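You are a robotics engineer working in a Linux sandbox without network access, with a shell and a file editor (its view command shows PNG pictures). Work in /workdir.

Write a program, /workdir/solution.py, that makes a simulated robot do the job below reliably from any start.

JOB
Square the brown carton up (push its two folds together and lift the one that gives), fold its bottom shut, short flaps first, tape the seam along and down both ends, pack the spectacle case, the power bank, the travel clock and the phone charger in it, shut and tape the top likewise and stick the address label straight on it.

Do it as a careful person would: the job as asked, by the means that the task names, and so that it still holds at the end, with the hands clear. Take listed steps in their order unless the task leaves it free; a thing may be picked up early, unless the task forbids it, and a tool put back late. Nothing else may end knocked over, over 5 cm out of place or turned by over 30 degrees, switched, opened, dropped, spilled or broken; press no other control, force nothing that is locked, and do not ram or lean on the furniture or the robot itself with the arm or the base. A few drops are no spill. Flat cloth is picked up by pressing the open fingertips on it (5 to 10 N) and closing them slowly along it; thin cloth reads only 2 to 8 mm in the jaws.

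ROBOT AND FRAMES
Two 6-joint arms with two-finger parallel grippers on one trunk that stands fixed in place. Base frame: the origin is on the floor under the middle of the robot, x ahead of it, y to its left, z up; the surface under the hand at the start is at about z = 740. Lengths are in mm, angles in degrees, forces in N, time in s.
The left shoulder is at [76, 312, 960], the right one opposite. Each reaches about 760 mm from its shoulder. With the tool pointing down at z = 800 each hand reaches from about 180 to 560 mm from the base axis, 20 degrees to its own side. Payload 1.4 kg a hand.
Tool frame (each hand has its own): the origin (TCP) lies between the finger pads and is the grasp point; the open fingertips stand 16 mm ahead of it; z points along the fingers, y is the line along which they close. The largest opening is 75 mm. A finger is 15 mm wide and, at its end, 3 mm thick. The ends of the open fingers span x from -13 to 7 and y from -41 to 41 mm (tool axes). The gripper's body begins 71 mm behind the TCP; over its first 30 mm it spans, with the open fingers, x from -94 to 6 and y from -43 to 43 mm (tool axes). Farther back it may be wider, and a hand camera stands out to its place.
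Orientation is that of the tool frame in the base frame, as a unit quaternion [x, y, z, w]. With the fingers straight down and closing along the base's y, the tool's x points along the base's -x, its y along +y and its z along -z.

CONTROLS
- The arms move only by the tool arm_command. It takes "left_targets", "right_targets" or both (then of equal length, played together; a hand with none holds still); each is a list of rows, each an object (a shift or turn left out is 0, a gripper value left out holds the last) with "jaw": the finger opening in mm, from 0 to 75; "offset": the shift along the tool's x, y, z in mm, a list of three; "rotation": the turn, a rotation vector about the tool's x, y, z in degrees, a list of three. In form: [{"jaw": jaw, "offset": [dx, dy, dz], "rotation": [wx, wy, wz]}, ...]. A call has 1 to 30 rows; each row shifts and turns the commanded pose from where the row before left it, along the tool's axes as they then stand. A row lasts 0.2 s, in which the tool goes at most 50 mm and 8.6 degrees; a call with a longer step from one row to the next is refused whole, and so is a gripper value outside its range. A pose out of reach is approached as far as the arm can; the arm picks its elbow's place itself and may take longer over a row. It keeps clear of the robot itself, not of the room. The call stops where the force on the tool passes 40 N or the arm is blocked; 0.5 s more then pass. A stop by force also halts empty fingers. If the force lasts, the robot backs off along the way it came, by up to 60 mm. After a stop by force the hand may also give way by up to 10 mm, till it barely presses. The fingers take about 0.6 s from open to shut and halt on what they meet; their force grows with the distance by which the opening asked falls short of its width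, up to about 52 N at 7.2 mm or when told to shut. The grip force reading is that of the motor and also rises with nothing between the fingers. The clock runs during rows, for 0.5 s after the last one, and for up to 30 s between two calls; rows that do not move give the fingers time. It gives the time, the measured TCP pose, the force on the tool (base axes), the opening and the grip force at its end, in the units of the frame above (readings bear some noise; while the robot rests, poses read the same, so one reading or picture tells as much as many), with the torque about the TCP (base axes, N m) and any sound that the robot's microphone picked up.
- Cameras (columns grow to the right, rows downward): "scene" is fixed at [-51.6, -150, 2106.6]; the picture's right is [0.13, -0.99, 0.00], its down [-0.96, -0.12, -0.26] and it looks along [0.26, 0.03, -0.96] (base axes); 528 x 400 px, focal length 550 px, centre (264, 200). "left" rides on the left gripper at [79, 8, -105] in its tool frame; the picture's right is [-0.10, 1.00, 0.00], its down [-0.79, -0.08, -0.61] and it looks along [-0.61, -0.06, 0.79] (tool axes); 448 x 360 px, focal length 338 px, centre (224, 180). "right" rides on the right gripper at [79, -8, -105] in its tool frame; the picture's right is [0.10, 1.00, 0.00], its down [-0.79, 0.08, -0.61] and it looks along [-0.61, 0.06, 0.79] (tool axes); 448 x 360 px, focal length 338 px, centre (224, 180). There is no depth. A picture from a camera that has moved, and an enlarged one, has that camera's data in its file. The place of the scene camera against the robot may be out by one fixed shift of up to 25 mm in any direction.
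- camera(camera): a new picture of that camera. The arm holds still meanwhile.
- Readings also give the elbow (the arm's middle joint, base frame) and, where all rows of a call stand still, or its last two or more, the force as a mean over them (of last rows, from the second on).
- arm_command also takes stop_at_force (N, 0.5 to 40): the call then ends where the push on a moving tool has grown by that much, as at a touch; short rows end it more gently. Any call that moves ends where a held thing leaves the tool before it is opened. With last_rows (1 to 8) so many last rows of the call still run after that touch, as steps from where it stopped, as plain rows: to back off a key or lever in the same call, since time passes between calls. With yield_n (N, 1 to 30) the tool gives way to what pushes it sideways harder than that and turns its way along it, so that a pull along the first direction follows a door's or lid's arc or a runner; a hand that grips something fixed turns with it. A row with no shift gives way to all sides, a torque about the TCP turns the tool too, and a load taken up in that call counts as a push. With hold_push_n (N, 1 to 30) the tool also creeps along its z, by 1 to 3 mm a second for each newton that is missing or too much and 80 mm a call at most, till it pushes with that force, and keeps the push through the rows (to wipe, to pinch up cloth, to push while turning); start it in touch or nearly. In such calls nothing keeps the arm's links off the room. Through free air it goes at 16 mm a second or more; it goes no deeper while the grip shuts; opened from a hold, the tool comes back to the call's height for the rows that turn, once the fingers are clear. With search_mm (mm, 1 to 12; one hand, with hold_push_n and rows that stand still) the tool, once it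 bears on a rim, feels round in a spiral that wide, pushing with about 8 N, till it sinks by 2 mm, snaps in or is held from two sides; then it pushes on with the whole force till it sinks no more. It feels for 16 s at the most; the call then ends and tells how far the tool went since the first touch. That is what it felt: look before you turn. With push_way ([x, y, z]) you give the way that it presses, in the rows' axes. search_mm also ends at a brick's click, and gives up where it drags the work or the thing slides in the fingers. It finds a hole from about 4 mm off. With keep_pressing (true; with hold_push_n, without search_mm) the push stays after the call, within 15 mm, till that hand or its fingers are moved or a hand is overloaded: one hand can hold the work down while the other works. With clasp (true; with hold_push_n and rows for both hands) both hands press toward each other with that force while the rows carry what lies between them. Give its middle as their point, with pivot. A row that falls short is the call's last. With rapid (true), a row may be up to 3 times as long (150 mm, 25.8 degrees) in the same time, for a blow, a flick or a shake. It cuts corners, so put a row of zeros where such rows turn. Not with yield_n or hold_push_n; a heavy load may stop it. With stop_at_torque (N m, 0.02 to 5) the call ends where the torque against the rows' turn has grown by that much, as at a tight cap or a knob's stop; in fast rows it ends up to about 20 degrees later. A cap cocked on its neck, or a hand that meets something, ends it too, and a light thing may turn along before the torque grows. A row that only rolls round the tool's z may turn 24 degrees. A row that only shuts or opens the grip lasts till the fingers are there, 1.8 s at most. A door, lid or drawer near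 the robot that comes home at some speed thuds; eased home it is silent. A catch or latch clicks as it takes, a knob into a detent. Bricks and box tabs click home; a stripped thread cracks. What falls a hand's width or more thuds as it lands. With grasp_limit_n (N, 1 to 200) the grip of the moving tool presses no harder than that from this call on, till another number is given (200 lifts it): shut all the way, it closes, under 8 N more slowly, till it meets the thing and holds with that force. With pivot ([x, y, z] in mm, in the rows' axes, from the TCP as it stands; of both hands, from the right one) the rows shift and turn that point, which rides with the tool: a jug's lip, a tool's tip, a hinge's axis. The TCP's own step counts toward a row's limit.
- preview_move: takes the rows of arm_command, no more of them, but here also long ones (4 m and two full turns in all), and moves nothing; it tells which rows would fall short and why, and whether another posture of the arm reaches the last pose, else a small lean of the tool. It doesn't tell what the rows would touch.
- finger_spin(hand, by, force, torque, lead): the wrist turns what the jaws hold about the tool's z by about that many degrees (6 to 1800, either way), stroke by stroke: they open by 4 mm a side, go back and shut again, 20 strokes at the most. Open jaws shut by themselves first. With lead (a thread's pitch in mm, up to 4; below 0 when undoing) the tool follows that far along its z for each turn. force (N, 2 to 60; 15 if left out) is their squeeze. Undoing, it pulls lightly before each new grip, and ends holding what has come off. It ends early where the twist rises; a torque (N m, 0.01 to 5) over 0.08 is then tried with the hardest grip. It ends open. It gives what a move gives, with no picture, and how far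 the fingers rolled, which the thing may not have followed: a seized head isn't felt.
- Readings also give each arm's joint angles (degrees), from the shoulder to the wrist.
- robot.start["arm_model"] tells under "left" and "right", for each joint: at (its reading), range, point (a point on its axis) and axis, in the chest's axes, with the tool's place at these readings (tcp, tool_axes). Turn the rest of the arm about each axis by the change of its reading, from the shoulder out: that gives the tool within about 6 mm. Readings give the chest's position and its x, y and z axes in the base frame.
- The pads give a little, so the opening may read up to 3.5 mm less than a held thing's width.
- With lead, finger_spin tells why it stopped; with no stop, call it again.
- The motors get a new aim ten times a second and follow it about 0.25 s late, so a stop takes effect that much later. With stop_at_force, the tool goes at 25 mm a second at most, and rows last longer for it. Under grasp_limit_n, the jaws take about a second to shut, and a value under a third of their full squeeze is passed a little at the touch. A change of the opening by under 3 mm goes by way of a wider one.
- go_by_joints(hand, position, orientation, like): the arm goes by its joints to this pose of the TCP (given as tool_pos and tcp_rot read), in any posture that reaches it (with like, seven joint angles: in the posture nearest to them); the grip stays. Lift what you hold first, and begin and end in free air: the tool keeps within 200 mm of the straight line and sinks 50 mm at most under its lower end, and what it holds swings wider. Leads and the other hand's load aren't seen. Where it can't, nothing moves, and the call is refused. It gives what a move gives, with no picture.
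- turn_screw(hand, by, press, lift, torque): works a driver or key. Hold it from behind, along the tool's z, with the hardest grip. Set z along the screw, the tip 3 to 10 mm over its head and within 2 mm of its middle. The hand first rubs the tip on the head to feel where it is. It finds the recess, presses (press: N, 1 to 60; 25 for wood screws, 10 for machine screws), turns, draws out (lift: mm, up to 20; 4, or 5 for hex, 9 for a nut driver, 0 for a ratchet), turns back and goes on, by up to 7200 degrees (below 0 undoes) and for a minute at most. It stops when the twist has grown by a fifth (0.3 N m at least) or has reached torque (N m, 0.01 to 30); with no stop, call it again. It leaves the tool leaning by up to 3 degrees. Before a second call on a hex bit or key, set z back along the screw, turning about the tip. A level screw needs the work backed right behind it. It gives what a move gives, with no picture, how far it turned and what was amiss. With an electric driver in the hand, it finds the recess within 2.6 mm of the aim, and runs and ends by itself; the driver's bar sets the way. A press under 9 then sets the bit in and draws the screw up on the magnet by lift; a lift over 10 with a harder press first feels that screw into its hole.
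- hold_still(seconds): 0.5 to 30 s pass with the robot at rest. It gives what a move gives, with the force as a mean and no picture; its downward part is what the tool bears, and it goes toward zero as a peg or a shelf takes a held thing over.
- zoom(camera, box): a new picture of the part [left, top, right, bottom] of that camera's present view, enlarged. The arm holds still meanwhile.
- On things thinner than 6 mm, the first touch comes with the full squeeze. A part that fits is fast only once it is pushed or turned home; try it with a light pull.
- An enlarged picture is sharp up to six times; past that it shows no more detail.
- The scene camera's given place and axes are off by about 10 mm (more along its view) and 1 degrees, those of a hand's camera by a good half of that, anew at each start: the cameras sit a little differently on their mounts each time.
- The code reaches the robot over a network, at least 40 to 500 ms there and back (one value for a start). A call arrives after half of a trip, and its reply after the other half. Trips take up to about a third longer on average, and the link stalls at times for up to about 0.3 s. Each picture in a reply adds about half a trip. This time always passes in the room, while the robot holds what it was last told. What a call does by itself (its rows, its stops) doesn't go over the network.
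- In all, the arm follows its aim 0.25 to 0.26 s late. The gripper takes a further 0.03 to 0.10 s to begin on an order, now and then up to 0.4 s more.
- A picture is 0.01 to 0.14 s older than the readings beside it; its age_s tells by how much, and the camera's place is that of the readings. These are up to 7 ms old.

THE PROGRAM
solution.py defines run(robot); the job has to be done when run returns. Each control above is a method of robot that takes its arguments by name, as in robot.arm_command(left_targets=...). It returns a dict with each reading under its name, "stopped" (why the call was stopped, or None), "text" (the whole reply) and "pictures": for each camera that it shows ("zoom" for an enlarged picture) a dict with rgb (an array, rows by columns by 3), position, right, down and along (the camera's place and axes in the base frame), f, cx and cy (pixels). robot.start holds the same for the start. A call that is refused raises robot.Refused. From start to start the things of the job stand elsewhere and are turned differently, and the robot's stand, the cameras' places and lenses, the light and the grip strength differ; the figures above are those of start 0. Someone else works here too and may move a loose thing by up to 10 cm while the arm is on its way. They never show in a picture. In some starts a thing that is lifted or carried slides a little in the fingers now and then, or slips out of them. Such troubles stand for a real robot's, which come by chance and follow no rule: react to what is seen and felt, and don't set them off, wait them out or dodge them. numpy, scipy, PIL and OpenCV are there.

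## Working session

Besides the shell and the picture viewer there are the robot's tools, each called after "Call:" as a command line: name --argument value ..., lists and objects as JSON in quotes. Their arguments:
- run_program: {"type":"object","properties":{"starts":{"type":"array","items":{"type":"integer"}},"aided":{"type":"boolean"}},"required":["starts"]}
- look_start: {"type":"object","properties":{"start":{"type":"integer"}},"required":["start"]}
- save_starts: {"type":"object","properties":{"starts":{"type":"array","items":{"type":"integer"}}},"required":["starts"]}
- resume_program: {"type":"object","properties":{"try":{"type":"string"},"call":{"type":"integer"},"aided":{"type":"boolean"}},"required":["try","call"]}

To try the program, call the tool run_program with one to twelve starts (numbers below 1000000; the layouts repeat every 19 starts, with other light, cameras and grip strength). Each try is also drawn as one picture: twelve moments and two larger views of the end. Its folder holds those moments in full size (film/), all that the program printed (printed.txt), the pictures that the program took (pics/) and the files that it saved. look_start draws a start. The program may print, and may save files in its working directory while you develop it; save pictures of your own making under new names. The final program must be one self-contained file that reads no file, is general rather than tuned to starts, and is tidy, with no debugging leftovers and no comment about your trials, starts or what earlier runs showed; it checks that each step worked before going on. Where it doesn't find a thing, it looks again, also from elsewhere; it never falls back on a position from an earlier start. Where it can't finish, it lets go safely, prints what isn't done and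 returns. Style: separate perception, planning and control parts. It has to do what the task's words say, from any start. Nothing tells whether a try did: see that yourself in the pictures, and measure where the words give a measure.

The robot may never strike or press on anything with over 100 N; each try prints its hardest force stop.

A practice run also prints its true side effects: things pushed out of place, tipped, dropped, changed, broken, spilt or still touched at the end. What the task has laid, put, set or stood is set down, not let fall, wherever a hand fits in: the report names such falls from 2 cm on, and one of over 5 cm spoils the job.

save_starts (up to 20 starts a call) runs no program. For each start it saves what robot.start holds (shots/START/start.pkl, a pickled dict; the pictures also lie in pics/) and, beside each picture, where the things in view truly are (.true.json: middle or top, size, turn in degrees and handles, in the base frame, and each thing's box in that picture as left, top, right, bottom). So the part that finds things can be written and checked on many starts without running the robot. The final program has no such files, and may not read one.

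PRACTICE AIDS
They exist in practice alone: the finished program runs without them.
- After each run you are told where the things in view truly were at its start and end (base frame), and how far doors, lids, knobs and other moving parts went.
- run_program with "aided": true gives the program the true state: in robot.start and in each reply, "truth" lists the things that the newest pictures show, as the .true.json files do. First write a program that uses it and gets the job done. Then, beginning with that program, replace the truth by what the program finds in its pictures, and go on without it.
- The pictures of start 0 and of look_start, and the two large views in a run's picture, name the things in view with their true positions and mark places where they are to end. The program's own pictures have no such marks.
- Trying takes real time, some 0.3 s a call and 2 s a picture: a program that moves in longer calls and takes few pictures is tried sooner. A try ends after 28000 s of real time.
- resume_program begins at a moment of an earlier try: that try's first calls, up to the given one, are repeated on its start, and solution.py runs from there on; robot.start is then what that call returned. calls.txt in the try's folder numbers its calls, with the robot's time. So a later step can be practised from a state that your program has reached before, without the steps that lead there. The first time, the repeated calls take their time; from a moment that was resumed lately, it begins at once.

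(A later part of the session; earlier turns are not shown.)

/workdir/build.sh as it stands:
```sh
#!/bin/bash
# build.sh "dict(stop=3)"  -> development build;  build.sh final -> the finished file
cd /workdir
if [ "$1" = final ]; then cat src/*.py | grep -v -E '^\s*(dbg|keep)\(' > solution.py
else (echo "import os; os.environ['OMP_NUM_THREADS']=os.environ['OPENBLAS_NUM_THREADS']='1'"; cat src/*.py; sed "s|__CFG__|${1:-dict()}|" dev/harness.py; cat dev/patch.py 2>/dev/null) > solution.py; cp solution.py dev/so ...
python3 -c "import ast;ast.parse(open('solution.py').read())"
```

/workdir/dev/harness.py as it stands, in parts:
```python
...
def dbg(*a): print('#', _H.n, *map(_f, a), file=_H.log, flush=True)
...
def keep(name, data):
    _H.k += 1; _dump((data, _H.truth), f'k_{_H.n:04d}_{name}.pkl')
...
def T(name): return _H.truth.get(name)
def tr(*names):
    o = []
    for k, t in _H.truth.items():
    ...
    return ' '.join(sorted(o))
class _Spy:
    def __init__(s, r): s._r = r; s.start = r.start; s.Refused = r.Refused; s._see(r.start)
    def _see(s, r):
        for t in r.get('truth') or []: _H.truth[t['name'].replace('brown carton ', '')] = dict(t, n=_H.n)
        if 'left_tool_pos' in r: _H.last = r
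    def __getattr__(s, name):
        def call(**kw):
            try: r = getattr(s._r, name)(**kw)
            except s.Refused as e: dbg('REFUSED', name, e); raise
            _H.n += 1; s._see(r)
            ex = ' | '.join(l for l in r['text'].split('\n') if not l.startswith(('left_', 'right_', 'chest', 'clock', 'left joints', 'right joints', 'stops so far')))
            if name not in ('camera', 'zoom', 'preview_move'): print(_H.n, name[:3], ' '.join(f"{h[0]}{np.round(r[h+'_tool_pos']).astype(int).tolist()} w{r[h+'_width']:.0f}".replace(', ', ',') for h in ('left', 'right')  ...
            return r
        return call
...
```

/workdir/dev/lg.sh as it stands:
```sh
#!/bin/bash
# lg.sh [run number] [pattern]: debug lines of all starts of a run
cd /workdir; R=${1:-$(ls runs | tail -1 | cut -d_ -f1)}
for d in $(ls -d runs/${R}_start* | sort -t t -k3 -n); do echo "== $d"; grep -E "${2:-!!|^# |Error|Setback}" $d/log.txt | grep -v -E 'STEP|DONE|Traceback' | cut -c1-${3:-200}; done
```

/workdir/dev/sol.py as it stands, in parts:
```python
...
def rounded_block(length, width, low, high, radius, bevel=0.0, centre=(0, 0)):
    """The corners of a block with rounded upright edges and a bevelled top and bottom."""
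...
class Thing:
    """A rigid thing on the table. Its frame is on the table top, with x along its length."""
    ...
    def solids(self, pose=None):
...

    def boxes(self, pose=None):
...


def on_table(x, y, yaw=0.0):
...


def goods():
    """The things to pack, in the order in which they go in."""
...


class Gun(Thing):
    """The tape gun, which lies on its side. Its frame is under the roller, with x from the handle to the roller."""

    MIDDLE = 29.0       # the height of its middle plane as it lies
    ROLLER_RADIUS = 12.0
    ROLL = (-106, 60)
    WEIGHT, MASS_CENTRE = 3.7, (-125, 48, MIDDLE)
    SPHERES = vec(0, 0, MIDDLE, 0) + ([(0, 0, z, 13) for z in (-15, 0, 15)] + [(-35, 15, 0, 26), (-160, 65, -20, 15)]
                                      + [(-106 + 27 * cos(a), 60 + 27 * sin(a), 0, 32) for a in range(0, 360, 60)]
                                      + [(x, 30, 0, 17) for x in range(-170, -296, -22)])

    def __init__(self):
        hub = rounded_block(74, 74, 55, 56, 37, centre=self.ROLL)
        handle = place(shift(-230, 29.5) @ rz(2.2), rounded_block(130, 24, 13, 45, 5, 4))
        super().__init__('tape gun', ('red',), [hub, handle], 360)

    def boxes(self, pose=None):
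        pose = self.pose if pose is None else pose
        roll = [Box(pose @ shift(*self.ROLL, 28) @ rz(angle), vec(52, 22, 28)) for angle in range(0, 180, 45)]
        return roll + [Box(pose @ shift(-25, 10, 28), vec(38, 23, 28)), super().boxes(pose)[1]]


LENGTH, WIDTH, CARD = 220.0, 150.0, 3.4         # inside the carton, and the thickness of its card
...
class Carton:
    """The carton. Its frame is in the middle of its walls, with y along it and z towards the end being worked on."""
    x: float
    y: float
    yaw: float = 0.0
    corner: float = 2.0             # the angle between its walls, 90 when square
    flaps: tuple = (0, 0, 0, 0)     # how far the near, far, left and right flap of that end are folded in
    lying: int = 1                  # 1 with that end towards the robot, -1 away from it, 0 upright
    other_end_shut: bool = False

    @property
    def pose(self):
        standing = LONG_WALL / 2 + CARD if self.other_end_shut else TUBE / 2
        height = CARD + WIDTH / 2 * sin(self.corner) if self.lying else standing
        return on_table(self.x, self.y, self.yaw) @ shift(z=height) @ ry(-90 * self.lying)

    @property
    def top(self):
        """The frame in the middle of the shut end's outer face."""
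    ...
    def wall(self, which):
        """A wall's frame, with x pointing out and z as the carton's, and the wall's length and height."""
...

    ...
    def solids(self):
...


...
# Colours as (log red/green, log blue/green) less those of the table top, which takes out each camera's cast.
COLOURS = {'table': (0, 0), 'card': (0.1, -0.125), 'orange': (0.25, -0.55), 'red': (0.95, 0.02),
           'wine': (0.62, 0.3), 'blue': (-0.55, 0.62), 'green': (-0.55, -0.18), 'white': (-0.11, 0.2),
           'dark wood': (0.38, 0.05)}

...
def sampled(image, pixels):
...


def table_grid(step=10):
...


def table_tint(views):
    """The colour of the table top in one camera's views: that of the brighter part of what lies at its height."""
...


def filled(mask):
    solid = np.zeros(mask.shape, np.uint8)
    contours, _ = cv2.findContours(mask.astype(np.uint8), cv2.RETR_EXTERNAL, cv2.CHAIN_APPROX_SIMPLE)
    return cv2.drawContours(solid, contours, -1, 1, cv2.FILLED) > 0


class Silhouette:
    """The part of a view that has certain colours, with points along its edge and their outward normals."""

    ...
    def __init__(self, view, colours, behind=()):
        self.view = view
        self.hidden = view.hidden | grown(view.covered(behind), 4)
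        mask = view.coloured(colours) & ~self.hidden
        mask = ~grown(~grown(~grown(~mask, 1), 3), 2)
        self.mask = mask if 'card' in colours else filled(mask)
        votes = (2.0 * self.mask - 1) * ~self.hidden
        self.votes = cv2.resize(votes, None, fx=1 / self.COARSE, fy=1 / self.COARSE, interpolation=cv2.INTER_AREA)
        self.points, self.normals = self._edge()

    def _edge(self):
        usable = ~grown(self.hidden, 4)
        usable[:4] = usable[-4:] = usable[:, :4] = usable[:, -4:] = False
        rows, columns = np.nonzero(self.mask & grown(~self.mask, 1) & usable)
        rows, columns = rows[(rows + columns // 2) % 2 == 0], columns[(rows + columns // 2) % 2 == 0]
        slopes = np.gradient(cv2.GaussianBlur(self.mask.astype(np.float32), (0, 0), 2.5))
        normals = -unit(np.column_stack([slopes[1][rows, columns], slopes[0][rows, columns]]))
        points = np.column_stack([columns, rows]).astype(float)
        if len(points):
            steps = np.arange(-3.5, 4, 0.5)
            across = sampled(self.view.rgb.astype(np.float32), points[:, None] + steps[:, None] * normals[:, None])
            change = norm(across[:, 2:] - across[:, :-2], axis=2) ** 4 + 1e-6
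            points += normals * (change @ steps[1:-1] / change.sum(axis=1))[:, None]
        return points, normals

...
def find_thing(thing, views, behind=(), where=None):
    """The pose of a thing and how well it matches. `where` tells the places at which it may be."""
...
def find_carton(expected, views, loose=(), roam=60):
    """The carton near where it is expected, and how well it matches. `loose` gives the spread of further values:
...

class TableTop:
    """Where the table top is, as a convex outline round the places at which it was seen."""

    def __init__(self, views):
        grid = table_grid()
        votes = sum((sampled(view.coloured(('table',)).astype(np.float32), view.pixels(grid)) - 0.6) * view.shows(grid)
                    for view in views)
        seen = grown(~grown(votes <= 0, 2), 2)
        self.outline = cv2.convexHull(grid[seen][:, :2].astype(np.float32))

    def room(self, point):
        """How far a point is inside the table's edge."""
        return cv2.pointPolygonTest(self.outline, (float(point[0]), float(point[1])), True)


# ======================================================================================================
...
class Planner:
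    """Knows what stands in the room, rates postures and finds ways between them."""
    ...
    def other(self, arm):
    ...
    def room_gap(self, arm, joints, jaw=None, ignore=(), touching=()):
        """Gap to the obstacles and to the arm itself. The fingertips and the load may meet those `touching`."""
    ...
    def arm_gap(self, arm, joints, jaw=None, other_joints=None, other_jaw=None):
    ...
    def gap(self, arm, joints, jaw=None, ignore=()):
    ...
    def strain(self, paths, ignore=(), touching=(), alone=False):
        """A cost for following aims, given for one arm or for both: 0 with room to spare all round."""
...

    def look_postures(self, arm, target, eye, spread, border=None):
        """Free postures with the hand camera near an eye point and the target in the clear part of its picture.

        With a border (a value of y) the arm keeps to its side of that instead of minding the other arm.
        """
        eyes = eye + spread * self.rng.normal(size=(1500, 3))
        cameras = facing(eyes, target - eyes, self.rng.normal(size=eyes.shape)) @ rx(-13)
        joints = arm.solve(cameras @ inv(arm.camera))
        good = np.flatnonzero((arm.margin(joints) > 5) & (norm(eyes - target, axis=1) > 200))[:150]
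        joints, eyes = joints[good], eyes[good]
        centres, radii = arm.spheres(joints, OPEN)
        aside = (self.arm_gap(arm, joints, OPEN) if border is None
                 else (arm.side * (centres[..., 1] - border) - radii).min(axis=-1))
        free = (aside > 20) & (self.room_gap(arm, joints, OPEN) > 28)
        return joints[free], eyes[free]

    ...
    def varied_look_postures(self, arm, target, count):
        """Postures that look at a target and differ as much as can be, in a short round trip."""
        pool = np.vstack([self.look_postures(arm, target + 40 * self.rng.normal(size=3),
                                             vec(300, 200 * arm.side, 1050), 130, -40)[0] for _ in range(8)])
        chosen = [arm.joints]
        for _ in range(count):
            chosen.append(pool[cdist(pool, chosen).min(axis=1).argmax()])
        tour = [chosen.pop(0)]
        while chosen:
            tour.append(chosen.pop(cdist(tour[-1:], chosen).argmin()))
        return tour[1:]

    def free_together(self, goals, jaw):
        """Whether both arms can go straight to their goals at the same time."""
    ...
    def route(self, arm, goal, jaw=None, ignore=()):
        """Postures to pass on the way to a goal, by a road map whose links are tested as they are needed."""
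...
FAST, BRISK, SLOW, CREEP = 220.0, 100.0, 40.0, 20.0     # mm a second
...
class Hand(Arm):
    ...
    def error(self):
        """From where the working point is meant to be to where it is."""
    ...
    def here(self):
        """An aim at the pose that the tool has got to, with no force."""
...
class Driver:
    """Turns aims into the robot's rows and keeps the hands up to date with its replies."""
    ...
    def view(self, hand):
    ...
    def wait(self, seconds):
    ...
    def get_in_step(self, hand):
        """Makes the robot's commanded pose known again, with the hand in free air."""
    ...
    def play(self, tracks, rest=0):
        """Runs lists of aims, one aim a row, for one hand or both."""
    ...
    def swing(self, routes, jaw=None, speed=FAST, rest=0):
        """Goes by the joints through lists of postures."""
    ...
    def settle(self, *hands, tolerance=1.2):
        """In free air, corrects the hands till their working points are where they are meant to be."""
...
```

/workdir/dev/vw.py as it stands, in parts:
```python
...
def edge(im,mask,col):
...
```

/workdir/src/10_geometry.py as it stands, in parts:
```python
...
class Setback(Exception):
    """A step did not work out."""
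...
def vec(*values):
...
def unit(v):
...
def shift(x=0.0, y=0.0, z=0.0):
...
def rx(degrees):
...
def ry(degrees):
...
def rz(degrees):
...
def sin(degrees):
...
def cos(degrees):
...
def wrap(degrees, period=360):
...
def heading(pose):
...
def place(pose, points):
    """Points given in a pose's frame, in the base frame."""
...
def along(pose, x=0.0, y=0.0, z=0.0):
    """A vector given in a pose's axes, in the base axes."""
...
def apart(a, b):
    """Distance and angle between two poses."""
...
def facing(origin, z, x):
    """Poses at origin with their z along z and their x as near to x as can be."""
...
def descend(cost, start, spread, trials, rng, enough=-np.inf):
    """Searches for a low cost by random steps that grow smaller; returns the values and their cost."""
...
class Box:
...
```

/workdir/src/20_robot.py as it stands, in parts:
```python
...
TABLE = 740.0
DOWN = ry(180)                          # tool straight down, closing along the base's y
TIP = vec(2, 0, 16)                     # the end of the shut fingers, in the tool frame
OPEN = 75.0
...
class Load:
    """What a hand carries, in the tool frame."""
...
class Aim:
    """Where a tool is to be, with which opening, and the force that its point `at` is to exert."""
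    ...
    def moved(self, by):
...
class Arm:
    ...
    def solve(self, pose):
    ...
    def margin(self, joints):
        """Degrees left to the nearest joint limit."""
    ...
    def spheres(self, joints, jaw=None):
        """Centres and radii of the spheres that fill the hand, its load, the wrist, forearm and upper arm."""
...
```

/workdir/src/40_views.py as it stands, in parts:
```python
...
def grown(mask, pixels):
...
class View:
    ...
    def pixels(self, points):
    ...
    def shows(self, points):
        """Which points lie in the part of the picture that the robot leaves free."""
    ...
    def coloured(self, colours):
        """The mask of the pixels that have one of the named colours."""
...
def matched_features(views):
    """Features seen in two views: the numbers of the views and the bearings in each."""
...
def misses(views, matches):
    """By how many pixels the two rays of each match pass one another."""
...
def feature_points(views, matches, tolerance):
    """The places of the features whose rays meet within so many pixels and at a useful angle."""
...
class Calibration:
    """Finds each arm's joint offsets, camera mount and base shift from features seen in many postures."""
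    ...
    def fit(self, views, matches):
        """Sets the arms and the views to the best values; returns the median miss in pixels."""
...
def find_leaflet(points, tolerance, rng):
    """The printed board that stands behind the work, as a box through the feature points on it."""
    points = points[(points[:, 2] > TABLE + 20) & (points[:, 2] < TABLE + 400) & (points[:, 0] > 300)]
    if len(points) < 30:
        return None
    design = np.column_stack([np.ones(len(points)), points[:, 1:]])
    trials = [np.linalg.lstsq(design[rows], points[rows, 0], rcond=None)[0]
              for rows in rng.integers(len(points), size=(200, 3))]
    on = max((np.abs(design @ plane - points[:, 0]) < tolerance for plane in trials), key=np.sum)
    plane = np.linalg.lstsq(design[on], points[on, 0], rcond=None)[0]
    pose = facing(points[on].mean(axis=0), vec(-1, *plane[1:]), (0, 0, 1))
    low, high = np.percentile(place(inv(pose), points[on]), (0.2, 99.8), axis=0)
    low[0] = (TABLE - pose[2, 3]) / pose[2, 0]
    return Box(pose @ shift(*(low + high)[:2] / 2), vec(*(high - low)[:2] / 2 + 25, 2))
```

View /workdir/v/a.png

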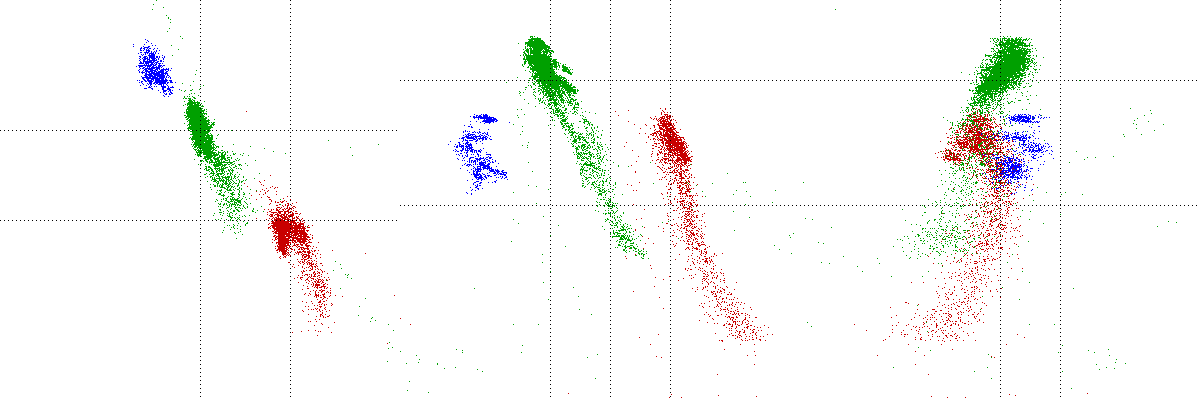

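```bash
cd /workdir; python3 - <<'EOF'
import sys; sys.path.insert(0,'dev'); from ed import *
rep("""COLOURS = {'table': (0, 0), 'card': (0.1, -0.125), 'orange': (0.25, -0.55), 'red': (0.95, 0.02),
           'wine': (0.62, 0.3), 'blue': (-0.55, 0.62), 'green': (-0.55, -0.18), 'white': (-0.11, 0.2),
           'dark wood': (0.38, 0.05)}""","""COLOURS = {'table': (0, 0), 'shade': (0.035, -0.07), 'grey': (-0.05, 0.07), 'white': (-0.11, 0.2),
           'card': (0.105, -0.125), 'orange': (0.25, -0.55), 'red': (0.95, 0.02), 'wine': (0.62, 0.3),
           'blue': (-0.55, 0.62), 'green': (-0.55, -0.18), 'dark wood': (0.38, 0.05)}""")
fn('filled','''
def filled(mask):
    """The mask with each of its patches made convex."""
    solid = np.zeros(mask.shape, np.uint8)
    for contour in cv2.findContours(mask.astype(np.uint8), cv2.RETR_EXTERNAL, cv2.CHAIN_APPROX_SIMPLE)[0]:
        cv2.fillConvexPoly(solid, cv2.convexHull(contour), 1)
    return solid > 0
''')
rep("""        self.mask = mask if 'card' in colours else filled(mask)
""","""        self.mask = mask if 'card' in colours else filled(mask)
""")
rep("self.points, self.normals = self._edge()","self.points, self.normals = self._edge(grown(mask, 2) & ~grown(self.hidden, 4))")
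rep("""    def _edge(self):
        usable = ~grown(self.hidden, 4)
""","""    def _edge(self, usable):
""")
fn('TableTop','''
class TableTop:
    """Where the table top is, as a convex outline round the places at which it was seen."""

    def __init__(self, views, back):
        grid = table_grid()
        votes = sum((sampled(view.coloured(('table', 'shade')).astype(np.float32), view.pixels(grid)) - 0.6)
                    * view.shows(grid) for view in views)
        seen = grown(~grown(votes <= 0, 3), 3) & (grid[..., 0] < back)
        self.outline = cv2.convexHull(grid[seen][:, :2].astype(np.float32))

    def room(self, points):
        """How far the outermost of some points is inside the table's edge."""
        return min(cv2.pointPolygonTest(self.outline, (float(x), float(y)), True) for x, y, *_ in points)
''')
rep("""    lying: int = 1                  # 1 with that end towards the robot, -1 away from it, 0 upright
""","""    lying: bool = True              # that end is towards the robot; else it is up
""")
fn('best','''
    def best(self, paths_for, settings, penalty=None, **allowances):
        """Chooses the settings of a movement, each given as name: (usual value, spread), for the least strain."""
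        usual, spread = np.array(list(settings.values()), float).T

        def cost(values):
            chosen, away = dict(zip(settings, values)), ((values - usual) / spread) ** 2
            return ((away + away ** 2).sum() + (penalty(**chosen) if penalty else 0)
                    + self.strain(paths_for(**chosen), **allowances))

        values, least = descend(cost, usual, spread, 35 * len(usual), self.rng, enough=0.3)
        return dict(zip(settings, values)), least
''')
fn('look_postures','''
    def look_postures(self, arm, targets, eye, spread, border=None):
        """Free postures whose hand camera is near an eye point and looks at some points, with a cost for each.

        With a border (a value of y) the arm keeps to its side of that instead of minding the other arm.
        """
        eyes = eye + spread * self.rng.normal(size=(1500, 3))
        towards = targets.mean(axis=0) - eyes
        cameras = facing(eyes, towards, self.rng.normal(size=eyes.shape)) @ rx(self.rng.uniform(-17, -6, len(eyes)))
        joints = arm.solve(cameras @ inv(arm.camera))
        good = np.flatnonzero((arm.margin(joints) > 5) & (norm(towards, axis=1) > 200))[:150]
        centres, radii = arm.spheres(joints[good], OPEN)
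        aside = (self.arm_gap(arm, joints[good], OPEN) if border is None
                 else (arm.side * (centres[..., 1] - border) - radii).min(axis=-1))
        good = good[(aside > 20) & (self.room_gap(arm, joints[good], OPEN) > 28)]
        local = (targets - eyes[good, None]) @ cameras[good, :3, :3]
        out, down = np.abs(local[..., 0] / local[..., 2]), local[..., 1] / local[..., 2]
        past_fingers = (down < np.maximum(out - 0.5, -0.2)) | (out < 0.2) & (down < 0.33)
        unseen = 1 - (past_fingers & (out < 0.62) & (down > -0.5)).mean(axis=1)
        return joints[good], norm(eyes[good] - eye, axis=1) + 0.4 * norm(joints[good] - arm.joints, axis=1) + 200 * unseen
''')
fn('look_posture','''
    def look_posture(self, arm, targets, eye, border=None):
        for spread in (35, 70, 120, 200):
            joints, costs = self.look_postures(arm, np.atleast_2d(targets), eye, spread, border)
            if len(joints) >= 10:
                return joints[costs.argmin()]
        raise Setback(f'the {arm.name} camera has no place to look from')
''')
rep("target + 40 * self.rng.normal(size=3),","target + 40 * self.rng.normal(size=(1, 3)),")
rep("vec(*(high - low)[:2] / 2 + 25, 2))","vec(*(high - low)[:2] / 2 + (15, 45), 2))")
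EOF
cat > src/55_movements.py <<'EOF'
UP = vec(0, 0, 1)


def tip_aim(frame, point, attitude, jaw=None, force=(0, 0, 0)):
    """An aim with the fingertips at a point. The point, the attitude and the force are given in a frame."""
    return Aim(frame @ shift(*point) @ attitude @ shift(*-TIP), jaw, along(frame, *force))


def shortfall(value, wanted):
    """A cost for a clearance in mm that is less than wanted."""
    return max(wanted - value, 0) ** 2 / 12


def item_grip(item, quarters, tilt=0.0, roll=0.0, offset=0.0):
    """The tool's pose in an item's frame for a grip across it, with the fingertips just clear of the table."""
    return rz(90 * quarters) @ shift(offset, 0, 19.5 + item.size[2] / 10 + 0.45 * abs(roll)) @ rx(roll) @ ry(tilt) @ DOWN


def item_load(item, grip):
    radius = item.size[2] / 2
    x, y = item.size[:2] / 2 - radius
    centres = [(along_x, along_y, radius) for along_x in np.linspace(-x, x, int(x / 15) + 2) for along_y in (-y, y)]
    return Load(np.column_stack([place(inv(grip), centres), np.full(len(centres), radius)]), 1.0)


class Squaring:
    """The left fingertips stop the flat carton's left fold while the right ones lift the other and carry it over."""

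    FOLD = (LENGTH + WIDTH) / 2

    def __init__(self, carton, x, left_tilt, left_late_tilt, left_lean, right_tilt, right_lean):
        self.frame = on_table(carton.x, carton.y, carton.yaw) @ shift(x)
        self.left_tilts, self.left_lean = (left_tilt, left_late_tilt), left_lean
        self.right_attitude = rx(right_tilt) @ ry(right_lean) @ DOWN
        self.left_fold = self.FOLD

    def left(self, out=0.0, up=0.0, force=(0, 0, 0), angle=0.0):
        late = np.interp(angle, (35, 60), (0, 1))
        attitude = rx(-np.interp(late, (0, 1), self.left_tilts)) @ ry(self.left_lean) @ DOWN
        return tip_aim(self.frame, (0, self.left_fold + out, up + 2 * late), attitude, 0, force)

    def right(self, out=0.0, up=0.0, force=(0, 0, 0), angle=0.0):
        point = (0, self.left_fold - LENGTH - WIDTH * cos(angle) - out, WIDTH * sin(angle) + up)
        return tip_aim(self.frame, point, self.right_attitude, 0, force)

    @staticmethod
    def diagonal(angle):
        """The way from the right fold to the left one."""
        return unit(vec(0, LENGTH + WIDTH * cos(angle), -WIDTH * sin(angle)))


class Tumble:
    """Both hands clasp the carton's end walls, turn it a quarter over, away from the robot, and set it down."""

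    JAW, CLASP = 62.0, 6.0

    def __init__(self, before, after, turning_x, first, sweep, left_tilt, right_tilt, rise):
        self.before, self.after, self.turning_x = before, after, turning_x
        self.first, self.sweep, self.rise = first, sweep, rise
        self.tilts = {1: left_tilt, -1: right_tilt}
        self.corners = place(inv(shift(*before.pose[:3, 3]) @ rz(before.yaw)), np.vstack(before.solids()))

    def height(self, angle):
        """The height of the carton's middle when it is turned that far and just touches the table."""
        return -place(ry(angle), self.corners)[:, 2].min()

    def aim(self, side, station, out=0.0, up=0.0, clasp=0.0):
        x, y, yaw, angle, lift = station
        frame = on_table(x, y, yaw) @ shift(z=self.height(angle) + lift + up)
        point = place(ry(angle), (-self.rise, side * (LENGTH / 2 + CARD + 2 + out), 0))
        attitude = ry(self.first + min(angle, self.sweep)) @ rx(-side * self.tilts[side]) @ rz(-90) @ DOWN
        return tip_aim(frame, point, attitude, self.JAW, (0, -side * clasp, 0.08 * clasp))

    def stations(self):
        """Place, angle turned and height over the table, from the clasp to the setting down."""
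        a, b = self.before, self.after
        turning = [(self.turning_x, b.y, b.yaw, angle, 22) for angle in np.linspace(8, self.sweep, 6)]
        return [(a.x, a.y, a.yaw, 0, 0), (a.x, a.y, a.yaw, 0, 28), *turning,
                (b.x, b.y, b.yaw, self.sweep, 16), (b.x, b.y, b.yaw, self.sweep, 0), (b.x, b.y, b.yaw, 90, -3)]

    def approach(self, side):
        return [self.aim(side, self.stations()[0], *away) for away in ((45, 35), (22, 0), (0, 0))]

    def carry(self, side):
        return [self.aim(side, station, clasp=self.CLASP) for station in self.stations()]

    def leave(self, side):
        return [self.aim(side, self.stations()[-1], *away) for away in ((0, 2), (22, 5), (45, 30))]


EOF
cat > src/65_handling.py <<'EOF'
class Worker:
    """Joins perception, planning and the driver into the acts that the steps of the job are made of."""

    HOVER = 70.0

    def __init__(self, robot):
        self.rng = np.random.default_rng(0)
        self.driver = Driver(robot)
        self.hands = self.left, self.right = self.driver.hands
        self.planner = Planner(self.hands, self.rng)
        self.table = self.carton = self.leaflet = None
        self.items, self.gun, self.feeder = goods(), Gun(), feeder()

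    def note(self, thing):
        """Tells the planner where a thing or the carton now is."""
        if isinstance(thing, Carton):
            self.carton = thing
        self.planner.obstacles[thing.name] = thing.boxes()

    def both(self, aims_for):
        return {hand: aims_for(hand.side) for hand in self.hands}

    def travel(self, goals, jaw=None, ignore=(), speed=FAST, rest=0):
        """Takes one hand or both through free air to postures or aims."""
        goals = {hand: hand.solve(goal.pose) if isinstance(goal, Aim) else goal for hand, goal in goals.items()}
        widest = max([hand.width for hand in goals] + [jaw or 0])
        for hand in goals:
            if not hand.in_step and self.planner.gap(hand, hand.joints) > 15:
                self.driver.get_in_step(hand)
            if jaw is not None and jaw < widest - 5 and self.planner.room_gap(hand, goals[hand], widest) < 15:
                self.driver.play({one: [replace(one.aim, jaw=jaw)] for one in goals}, rest=1)
                widest = jaw
        if len(goals) == 2 and self.planner.free_together(goals, widest):
            self.driver.swing({hand: [goal] for hand, goal in goals.items()}, jaw, speed, rest)
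            return
        for hand in sorted(goals, key=lambda hand: -self.planner.arm_gap(hand, goals[hand])):
            self.driver.swing({hand: self.planner.route(hand, goals[hand], widest, ignore)}, jaw, speed, rest)

    def stand_aside(self, *hands):
        """Takes hands up and out to their own sides."""
        self.travel({hand: Aim(shift(270, 380 * hand.side, 1020) @ ry(-15) @ DOWN) for hand in hands})

    def look(self, sights):
        """Takes a picture with each hand named, given (points to see, eye point) for it."""
        border = np.mean([eye[1] for _, eye in sights.values()]) if len(sights) == 2 else None
        self.travel({hand: self.planner.look_posture(hand, targets, vec(*eye), border)
                     for hand, (targets, eye) in sights.items()}, OPEN, rest=2)
        return [self.driver.view(hand) for hand in sights]

    def sweep_table(self, scatter=0.0):
        views = []
        for x, *ys in ((300, 260, -150), (580, 230, -100), (580, 0, -330), (520, 100, -560), (330, 40, -500)):
            views += self.look({hand: (vec(x, y, TABLE), vec(140 + 0.35 * x, 0.7 * y + 90 * hand.side, 1140)
                                       + scatter * self.rng.normal(size=3)) for hand, y in zip(self.hands, ys)})
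        return views

    def spot(self, thing, views, near=None):
        """Looks for a thing in some views and notes it if it is there."""
        others = [other for other in (self.feeder, *self.items) if other is not thing and other.pose is not None]
        behind = [self.leaflet.corners()] * ('red' not in thing.colours)
        if 'white' in thing.colours:
            behind += [box.corners() for other in others for box in other.boxes()]
        pose, quality = find_thing(thing, views, behind, lambda spot: self.table.room([spot]) > -90 and (
            near is None or norm(spot - thing.solids()[0].mean(axis=0)[:2]) < near))
        dbg('spot', thing.name, round(quality, 2), vs_truth(thing, pose))
        if quality < 0.45:
            keep('miss', (thing, views, behind))
            return False
        thing.pose = pose
        self.note(thing)
        return True

    def seek(self, things):
        """Looks over the whole table for things, again from elsewhere for those that it misses."""
        for scatter in (0, 40, 70):
            views = self.sweep_table(scatter)
            things = [thing for thing in things if not self.spot(thing, views)]
            if not things:
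                return
        raise Setback('not found: ' + ', '.join(thing.name for thing in things))

    def inspect(self, hand, thing):
        """Has a close look at a thing, and looks round for it if it is no longer there."""
        middle = np.vstack(thing.solids()).mean(axis=0)
        towards = unit(vec(60, 300 * hand.side, middle[2]) - middle)
        for height, scatter in ((290, 0), (400, 0), (380, 70), (380, 70)):
            targets = np.vstack(thing.solids())[::5] + scatter * self.rng.normal(size=3) * (1, 1, 0)
            if self.spot(thing, self.look({hand: (targets, middle + 80 * towards + height * UP)}), near=200):
                return
        self.seek([thing])

    def see_carton(self, expected, loose=(), hands=None):
        """Finds the carton about where it is expected, from further places if it matches badly."""
        self.note(expected)
        frame, views = on_table(expected.x, expected.y, expected.yaw), []
        corners = np.vstack([box.corners() for box in expected.boxes()])
        for scatter in (0, 50, 70):
            sights = {hand: (corners[hand.side * (corners[:, 1] - expected.y) > -150],
                             place(frame, (-170, 220 * hand.side, 390)) + scatter * self.rng.normal(size=3))
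                      for hand in hands or self.hands}
            views += self.look(sights)
            found, quality = find_carton(expected, views, loose)
            dbg('carton', round(quality, 2), carton_vs_truth(found))
            keep('carton', (expected, views, loose, found))
            if quality > 0.7:
                self.note(found)
                return views
        raise Setback('the carton is not as it should be')

    def hover(self, hand, thing, grip):
        """Brings the open hand over its grip on a thing; tells whether a last look finds the thing still there."""
        planned = thing.pose
        self.travel({hand: Aim(planned @ grip).moved(self.HOVER * UP)}, OPEN, rest=2)
        if not self.spot(thing, [self.driver.view(hand)], near=130):
            return False
        turned = heading(inv(planned) @ thing.pose)
        thing.pose = thing.pose @ rz(wrap(turned, thing.symmetry) - turned)
        distance, angle = apart(planned @ grip, thing.pose @ grip)
        return distance < 15 and angle < 12

    def grasp(self, hand, thing, grip, width, jaw=OPEN):
        """From over the grip, goes down and shuts the fingers on a thing."""
        aim = Aim(thing.pose @ grip, jaw, at=(0, 0, 0))
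        self.driver.move({hand: aim.moved(38 * UP)}, BRISK)
        self.driver.settle(hand, tolerance=2)
        self.driver.move({hand: aim})
        landed = hand.error()[2] > 9
        if not landed:
            self.driver.settle(hand, tolerance=2)
        dbg('grasp', hand.error())
        if landed or abs(self.driver.grip(hand, 0) + 1.5 - width) > 4.5:
            self.let_go(hand)
            raise Setback(f'the {thing.name} was not gripped')

    def let_go(self, hand, jaw=OPEN):
        hand.load = Load()
        self.driver.move({hand: hand.here()})
        self.driver.grip(hand, jaw)
        self.driver.move({hand: hand.aim.moved(self.HOVER * UP)}, BRISK)

    def lift(self, hand, thing, load):
        self.planner.obstacles.pop(thing.name, None)
        hand.load = load
        self.driver.move({hand: hand.aim.moved(self.HOVER * UP)}, BRISK)

    def set_down(self, hand, thing, grip, pose):
        """Carries a held thing to a pose on the table and lets go of it there."""
        aim = Aim(pose @ grip, at=(0, 0, 0))
        self.travel({hand: aim.moved(self.HOVER * UP)}, speed=1.5 * BRISK)
        self.driver.move({hand: aim.moved(18 * UP)}, BRISK)
        self.driver.move({hand: aim.moved(-6 * UP)}, 1.5 * CREEP)
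        self.let_go(hand)
        thing.pose = pose
        self.note(thing)

    def crowding(self, thing, pose, zones=(), room=35):
        """A cost for laying a thing at a pose: over the table's edge, in a zone to keep free or close to others."""
        corners = np.vstack([box.corners()[::2] for box in thing.boxes(pose)])
        points = (corners[:, None] + corners).reshape(-1, 3) / 2 + 10 * UP
        others = [box for other in (self.feeder, self.gun, self.carton, *self.items) if other is not thing
                  for box in self.planner.obstacles.get(other.name, ())] + [self.leaflet]
        return (shortfall(self.table.room(corners), 8) + shortfall(min(box.distance(points).min() for box in others), room)
                + sum(shortfall(zone.distance(points).min(), 12) for zone in zones))

    def plan_shift(self, hand, item, spots, penalty):
        """The grip and the pose for moving an item to about one of some spots, and their cost."""
        plans = []
        for quarters, (x, y) in product(range(0, 4, item.symmetry // 90), spots):
            def paths(x, y, yaw, tilt, roll):
                grip = item_grip(item, quarters, tilt, roll)
                return {hand: [Aim(pose @ grip, OPEN).moved(up * UP) for up in (0, self.HOVER)
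                               for pose in (item.pose, on_table(x, y, yaw - 90 * quarters))]}

            if abs(hand.solve(item.pose @ item_grip(item, quarters))[5]) < 120 - 30 * (item.symmetry == 90):
                settings = dict(x=(x, 40), y=(y, 40), yaw=(0, 70), tilt=(0, 15), roll=(0, 5))
                chosen, cost = self.planner.best(
                    paths, settings, lambda x, y, yaw, **_: penalty(on_table(x, y, yaw)),
                    ignore=(item.name,), touching=('table',), alone=True)
                plans.append((item_grip(item, quarters, chosen['tilt'], chosen['roll']),
                              on_table(chosen['x'], chosen['y'], chosen['yaw'] - 90 * quarters), cost))
                dbg('  shift plan', hand.name, item.name, chosen, cost)
        return min(plans, key=lambda plan: plan[2])

    def pick_up(self, hand, item, plan):
        """Lifts an item by the grip that `plan` gives first; plans anew if the item is found to have moved."""
        for _ in range(4):
            grip, *further = plan()
            if self.hover(hand, item, grip):
                self.grasp(hand, item, grip, item.size[1])
                self.lift(hand, item, item_load(item, grip))
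                return (grip, *further)
            self.inspect(hand, item)
        raise Setback(f'the {item.name} does not stay where it is seen')


EOF
cat > src/70_job.py <<'EOF'
# ======================================================================================================
# THE JOB
# ======================================================================================================

class Job(Worker):
    """The steps of the job."""

    def __init__(self, robot):
        super().__init__(robot)
        self.station = None         # where the carton stands while it is worked on
        self.gun_home = None

    def calibrate(self):
        """Learns the arms' and the cameras' errors from pictures of the leaflet, and where that stands."""
        obstacles = self.planner.obstacles
        obstacles['unseen things'] = [Box(shift(600, 0, TABLE), vec(600, 1500, 100))]
        obstacles['leaflet'] = [Box(shift(830, -250, TABLE), vec(300, 350, 300))]
        obstacles['unseen back'] = [Box(shift(740, 0, 1000), vec(100, 1500, 900))]
        calibration, views, target = Calibration(self.hands), [], vec(600, -230, TABLE + 130)
        for _ in range(3):
            tours = [self.planner.varied_look_postures(hand, target, 11) for hand in self.hands]
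            for postures in zip(*tours):
                self.travel(dict(zip(self.hands, postures)), OPEN, rest=2)
                views += [self.driver.view(hand) for hand in self.hands]
            matches = matched_features(views)
            miss = calibration.fit(views, matches)
            self.leaflet = find_leaflet(feature_points(views, matches, 0.8), 3, self.rng)
            dbg('cal', len(matches[0]), '%.2f' % miss, self.leaflet.pose[:3, 3], self.leaflet.half, self.leaflet.pose[:3, 2] * 10, T('carton leaflet'))
            if self.leaflet and len(matches[0]) > 1500 and miss < 0.8:
                obstacles['leaflet'] = [self.leaflet]
                obstacles['unseen back'] = [Box(shift(self.leaflet.pose[0, 3] + 210, 0, 1000), vec(100, 1500, 900))]
                keep('cal', views)
                return
            target = self.leaflet.pose[:3, 3] if self.leaflet else target + (0, 200, 0)
        raise Setback('the cameras could not be calibrated')

    def leaflet_foot(self, y):
        """The x at which the leaflet meets the table."""
        normal, middle = self.leaflet.pose[:3, 2], self.leaflet.pose[:3, 3]
        return middle[0] - normal[1:] @ (vec(y, TABLE) - middle[1:]) / normal[0]

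    def survey(self):
        """Finds the table's edges and all the things."""
        views = self.sweep_table()
        for hand in self.hands:
            hand.table_tint = table_tint([view for view in views if view.arm is hand])
        self.table = TableTop(views, self.leaflet.pose[0, 3] + 20)
        keep('survey', (views, self.leaflet))
        dbg('table', self.table.outline.min(0), self.table.outline.max(0))
        missing = [thing for thing in (self.feeder, self.gun, *self.items) if not self.spot(thing, views)]
        if missing:
            self.seek(missing)
        self.gun_home = self.gun.pose
        middle = self.leaflet.pose[1, 3]
        rough, _ = find_carton(Carton(self.leaflet_foot(middle) - 170, middle), views, roam=120)
        self.note(rough)
        right_end = self.table.outline[:, 0, 1].min()
        self.planner.obstacles['unseen things'] = [Box(shift(700, right_end - 215, TABLE), vec(700, 200, 200))]
        y = -140.0
        x = next(x for x in range(405, 600, 5) if self.table.room([(x - WIDTH / 2, y)]) > 22)
        self.station = min(x, self.leaflet_foot(y) - WIDTH / 2 - 25), y
        dbg('station', self.station)

    def make_room(self):
        """Moves aside the items that lie where the hands and the carton will need to be."""
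        fold = on_table(self.carton.x, self.carton.y, self.carton.yaw) @ shift(y=Squaring.FOLD)
        zones = [Box(fold @ shift(30, -100), vec(80, 210, 200)), Box(fold @ shift(0, -100), vec(135, 140, 200)),
                 Box(on_table(*self.station) @ shift(-20, -100), vec(125, 270, 200))]
        for item in sorted(self.items, key=lambda item: -item.pose[1, 3]):
            if min(zone.distance(item.solids()[0]).min() for zone in zones) < 0:
                def penalty(pose):
                    return self.crowding(item, pose, zones)

                def plan():
                    spots = sorted(product(range(240, 560, 30), range(40, 400, 30)), key=lambda spot: min(
                        penalty(on_table(*spot, yaw)) for yaw in (0, 90)) + norm(vec(*spot) - (340, 150)) / 50)
                    return self.plan_shift(self.left, item, spots[:2], penalty)

                self.stand_aside(self.right)
                grip, pose, _ = self.pick_up(self.left, item, plan)
                self.set_down(self.left, item, grip, pose)

    def plan_squaring(self):
        def paths(**settings):
            way = Squaring(self.carton, **settings)
            return {self.left: [way.left(20, 40), way.left(20, 2), way.left(0, 2, (0, -18, -2)), way.left(angle=60),
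                                way.left(angle=95)],
                    self.right: [way.right(20, 40), way.right(20, 2), way.right(0, 8, (0, 18, 0)), way.right(angle=60),
                                 way.right(angle=95)]}

        settings = dict(x=(0, 12), left_tilt=(35, 7), left_late_tilt=(53, 4), left_lean=(-10, 10), right_tilt=(35, 5),
                        right_lean=(-10, 10))
        chosen, cost = self.planner.best(paths, settings, ignore=('carton',), touching=('table',))
        dbg('squaring', chosen, cost)
        return Squaring(self.carton, **chosen)

    def square_up(self):
        """Pushes the folds together, lifts the right one and carries it well past square, as the card springs back."""
        left, right, move = self.left, self.right, self.driver.move
        self.see_carton(self.carton)
        way = self.plan_squaring()

        def tips():
            return place(inv(way.frame), [left.tip, right.tip])

        self.travel({left: way.left(20, 45), right: way.right(20, 45)}, 0)
        move({left: way.left(20, 10), right: way.right(20, 10)}, BRISK)
        move({left: way.left(20, -2, (0, 0, -3)), right: way.right(20, -2, (0, 0, -3))}, CREEP, rest=1)
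        left_level, right_level = tips()[:, 2]
        dbg('levels', tips().ravel())
        move({left: way.left(17, left_level, (0, 0, -1)), right: way.right(17, right_level + 7)}, CREEP)
        self.driver.settle(right, tolerance=0.8)
        move({left: way.left(6, left_level, (0, 0, -1)), right: way.right(8, right_level + 7)}, CREEP)
        self.driver.settle(right, tolerance=0.8)
        move({left: way.left(-3, left_level, (0, -1, -1)), right: way.right(-3, right_level + 7, (0, 1, 0))}, CREEP)
        at_left, at_right = tips()
        dbg('contact', tips().ravel())
        way.left_fold = at_left[1]
        out = at_left[1] - at_right[1] - 2 * way.FOLD

        def both(angle, force):
            push = force * way.diagonal(angle)
            return {left: way.left(0, left_level, -push - 2 * UP, angle),
                    right: way.right(out, right_level + np.interp(angle, (0, 90), (7, -2)), push, angle)}

        for angle, force in ((0, 18), (10, 18), (12, 6), (25, 3), (40, 2), (60, 2), (75, 2), (90, 2)):
            move(both(angle, force), rest=2 * (force > 10))
            dbg(angle, force, tips().ravel(), tr())
            if np.abs(right.error() @ way.frame[:3, :3])[1] > 45:
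                move({hand: hand.here() for hand in self.hands}, BRISK)
                move({hand: hand.aim.moved((0, 20 * hand.side, 50)) for hand in self.hands})
                raise Setback('the fingers slid off the fold')

        def over(angle, force):
            return way.right(out, right_level - 2, force * unit(vec(0, cos(angle), -sin(angle) - 2 * (angle > 136))), angle)

        move({right: over(95, 4)})
        move({left: [left.here(), left.here().moved(along(way.frame, 0, 25, 50))]})
        move({left: left.aim.moved(along(way.frame, -30, 130, 80))}, BRISK)
        move({right: [over(angle, 4 - (angle > 136)) for angle in (105, 115, 125, 135, 141, 146)]})
        dbg('over', tips().ravel(), tr())
        self.driver.wait(6)
        move({right: [over(angle, 0) for angle in (135, 125, 105, 85)]})
        move({right: right.aim.moved(along(way.frame, 0, -50, 40))})
        x, y, _ = place(way.frame, (0, way.left_fold - LENGTH / 2 - 10, 0))
        self.see_carton(replace(self.carton, x=x, y=y, corner=87.0), loose=(10,))
        if self.carton.corner < 78:
            raise Setback('the carton sprang back')

    def tumble(self, **outcome):
        """Turns the carton a quarter over and sets it down at its station."""
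        x, y = self.station
        after = replace(self.carton, x=x, y=y, yaw=0.0, flaps=(0, 0, 0, 0), **outcome)
        turning_x = min(x, self.leaflet_foot(y) - 118)

        def paths(**settings):
            way = Tumble(self.carton, after, turning_x, **settings)
            return self.both(lambda side: way.approach(side)[:1] + way.carry(side)[::2] + way.leave(side)[2:])

        settings = dict(first=(-50, 12), sweep=(90, 12), left_tilt=(55, 8), right_tilt=(55, 6), rise=(0, 8))
        chosen, cost = self.planner.best(paths, settings, ignore=('carton',))
        dbg('tumble', chosen, cost)
        way = Tumble(self.carton, after, turning_x, **chosen)
        self.travel(self.both(lambda side: way.approach(side)[0]), way.JAW)
        self.driver.move(self.both(lambda side: way.approach(side)[1:] + way.carry(side)[:2]))
        span = norm(self.left.tip - self.right.tip)
        dbg('span', span, self.left.error(), self.right.error(), tr())
        self.driver.move(self.both(lambda side: way.carry(side)[2:-2]), 70)
        dbg('turned', norm(self.left.tip - self.right.tip), self.left.error(), self.right.error(), tr())
        self.driver.move(self.both(lambda side: way.carry(side)[-2:]), CREEP)
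        dbg('down', norm(self.left.tip - self.right.tip), self.left.error(), self.right.error(), tr())
        self.driver.move(self.both(way.leave))
        self.see_carton(after, loose=(5,))

    def steps(self):
        return [('calibrate', self.calibrate), ('survey', self.survey), ('make room', self.make_room),
                ('square up', self.square_up), ('stand up', lambda: self.tumble(lying=False))]


def run(robot):
    job = Job(robot)
    for name, step in job.steps():
        step()
EOF
python3 - <<'EOF'
import sys; sys.path.insert(0,'dev'); from ed import *
rep("class Gun(Thing):",'''def feeder():
    return Thing('label feeder', ('black',), [rounded_block(118, 120, 0, 73, 5)], 90)


class Gun(Thing):''')
rep("""    other_end_shut: bool = False
""","""    other_end_shut: bool = False
    name = 'carton'
""")
s=open('dev/harness.py').read()
s=s.replace("class _Spy:",'''def vs_truth(th, pose):
    t = T(th.name) or T('red ' + th.name)
    if pose is None: return 'none'
    p = place(pose, (-141.5, 51, 0) if 'gun' in th.name else (0, 0, 0))[:2]; o = '%.0f,%.0f/%.0f' % (*p, heading(pose))
    return o + (' err %.1f,%.1f/%.1f' % (*(p - t['centre'][:2]), wrap(heading(pose) - t['yaw'] - 90 * ('gun' not in th.name), th.symmetry)) if t else '')
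def carton_vs_truth(c):
    o = '%.0f,%.0f/%.1f c%.1f f%s' % (c.x, c.y, c.yaw, c.corner, np.round(c.flaps).astype(int)); t = T('brown carton')
    if not t: return o
    e = min((c.wall(k)[0][:3, 3] - t['centre'] for k in (0, 1)), key=norm)
    return o + ' err %s | %s' % (e, tr())
class _Spy:''')
open('dev/harness.py','w').write(s)
EOF
./build.sh "dict(stop=2)"; python3 -c "import solution"
```

```text
(no output)
```

Call:
run_program --starts '[9]' --aided true

```text
start 9: the program ran to its end; ended at 103 s after 59 calls; force stops 0; side effects: none; picture: runs/051_start9/film.png
truly, at the start (base frame, mm): spectacle case middle [219.0, 194.0, 757.0], turned 149.0 degrees; brown carton inside top [295.0, -145.0, 818.0], turned -90.0 degrees; power bank middle [363.0, 45.0, 751.0], turned 102.0 degrees; travel clock middle [380.0, 220.0, 753.0], turned 115.0 degrees; phone charger middle [497.0, 243.0, 754.0], turned 21.0 degrees; address label middle [510.0, 120.0, 815.0], turned -90.0 degrees; brown carton left bottom flap middle [255.0, -110.0, 748.0], turned to 0.0 degrees (shut 90.0, open 0.0); brown carton left wall middle [340.0, -110.0, 748.0], turned to 2.0 degrees (shut 90.0, open 0.0); brown carton front bottom flap middle [251.0, -145.0, 742.0], turned to 0.0 degrees (shut 90.0, open 0.0); brown carton left top flap middle [425.0, -110.0, 748.0], turned to 0.0 degrees (shut 90.0, open 0.0); brown carton back wall middle [340.0, -295.0, 751.0], turned to 178.0 degrees (shut 90.0, open 0.0); brown carton back bottom flap middle [251.0, -295.0, 751.0], turned to 0.0 degrees (shut 90.0, open 0.0); brown carton front top flap middle [429.0, -145.0, 742.0], turned to 0.0 degrees (shut 90.0, open 0.0); brown carton back top flap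 middle [429.0, -295.0, 751.0], turned to 0.0 degrees (shut 90.0, open 0.0); carton leaflet middle [569.0, -210.0, 883.0], turned -90.0 degrees; label feeder middle [536.0, 120.0, 777.0], turned -90.0 degrees
truly, at the end (base frame, mm): brown carton middle [340.0, -145.0, 742.0], turned -90.0 degrees; spectacle case middle [219.0, 194.0, 757.0], turned 149.0 degrees; brown carton inside top [295.0, -145.0, 818.0], turned -90.0 degrees; power bank middle [363.0, 45.0, 751.0], turned 102.0 degrees; travel clock middle [380.0, 220.0, 753.0], turned 115.0 degrees; phone charger middle [497.0, 243.0, 754.0], turned 21.0 degrees; address label middle [510.0, 120.0, 815.0], turned -90.0 degrees; red tape gun middle [378.0, -543.0, 769.0], turned 5.0 degrees; brown carton right bottom flap middle [255.0, -330.0, 744.0], turned to -0.0 degrees (shut 90.0, open 0.0); brown carton back bottom flap middle [251.0, -295.0, 751.0], turned to 0.0 degrees (shut 90.0, open 0.0); brown carton left bottom flap middle [255.0, -110.0, 748.0], turned to 0.0 degrees (shut 90.0, open 0.0); brown carton back wall middle [340.0, -295.0, 751.0], turned to 178.0 degrees (shut 90.0, open 0.0); brown carton left wall middle [340.0, -110.0, 748.0], turned to 2.0 degrees (shut 90.0, open 0.0); brown carton front bottom flap middle [251.0, -145.0, 742.0], turned to 0.0 degrees (shut 90.0, open 0.0); label feeder middle [536.0, 120.0, 777.0], turned -90.0 degrees; brown carton left top flap middle [425.0, -110.0, 748.0], turned to 0.0 degrees (shut 90.0, open 0.0)
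truly, parts that move: brown carton left bottom flap turns from 90 (shut) to 0 (open) degrees: 0 at the start, 0 to 0 on the way, 0 at the end; brown carton left wall turns from 90 (shut) to 0 (open) degrees: 2 at the start, 2 to 2 on the way, 2 at the end; brown carton front bottom flap turns from 90 (shut) to 0 (open) degrees: 0 at the start, 0 to 0 on the way, 0 at the end; brown carton left top flap turns from 90 (shut) to 0 (open) degrees: 0 at the start, 0 to 0 on the way, 0 at the end; brown carton back wall turns from 90 (shut) to 0 (open) degrees: 178 at the start, 178 to 178 on the way, 178 at the end; brown carton back bottom flap turns from 90 (shut) to 0 (open) degrees: 0 at the start, 0 to 0 on the way, 0 at the end; brown carton front top flap turns from 90 (shut) to 0 (open) degrees: 0 at the start, 0 to 0 on the way, 0 at the end; brown carton back top flap turns from 90 (shut) to 0 (open) degrees: 0 at the start, 0 to 0 on the way, 0 at the end
1@43 2@59 real 67 cpu 5
```

```bash
cd /workdir; dev/lg.sh
```

```text
== runs/051_start9
# 42 values [-0.3  1.4 -0.1 -3.   0.3  0.8 -5.3  3.6  8.   0.3  0.2 -0.3  0.  -0.3 -1.5 -0.3  1.1 -0.1  0.7 -1.8 -1.5  7.8  1.8 -6.5  0.8  0.1 -0.2 -0.   0.3  1.5]
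# 42 cal 3244 0.34 [ 550.8 -189.7  880.5] [165.5 230.9   2. ] [-9.3 -0.   3.6] {name=carton leaflet centre=[569.0, -210.0, 883.0] size=[420.0, 145.0, 287.0] yaw=-90.0 tilt=0 foot_top_z=[740.0, 1027.0]
# 58 table [[ 170. -790.]] [[570. 380.]]
# 58 spot label feeder 0.5 111,137/69 err -424.6,16.8/-21.4
# 58 spot tape gun 0.8 380,-542/6 err 1.6,0.7/1.3
# 58 spot spectacle case 0.9 218,190/60 err -0.8,-3.8/1.0
# 58 spot power bank 0.8 363,42/13 err 0.2,-2.8/0.8
# 58 spot travel clock 0.9 381,220/24 err 0.6,-0.0/-0.6
# 58 spot phone charger 0.8 100,-236/91 err -396.7,-478.7/-20.4
# 58 station (np.float64(396.52717772784706), -140.0)
```

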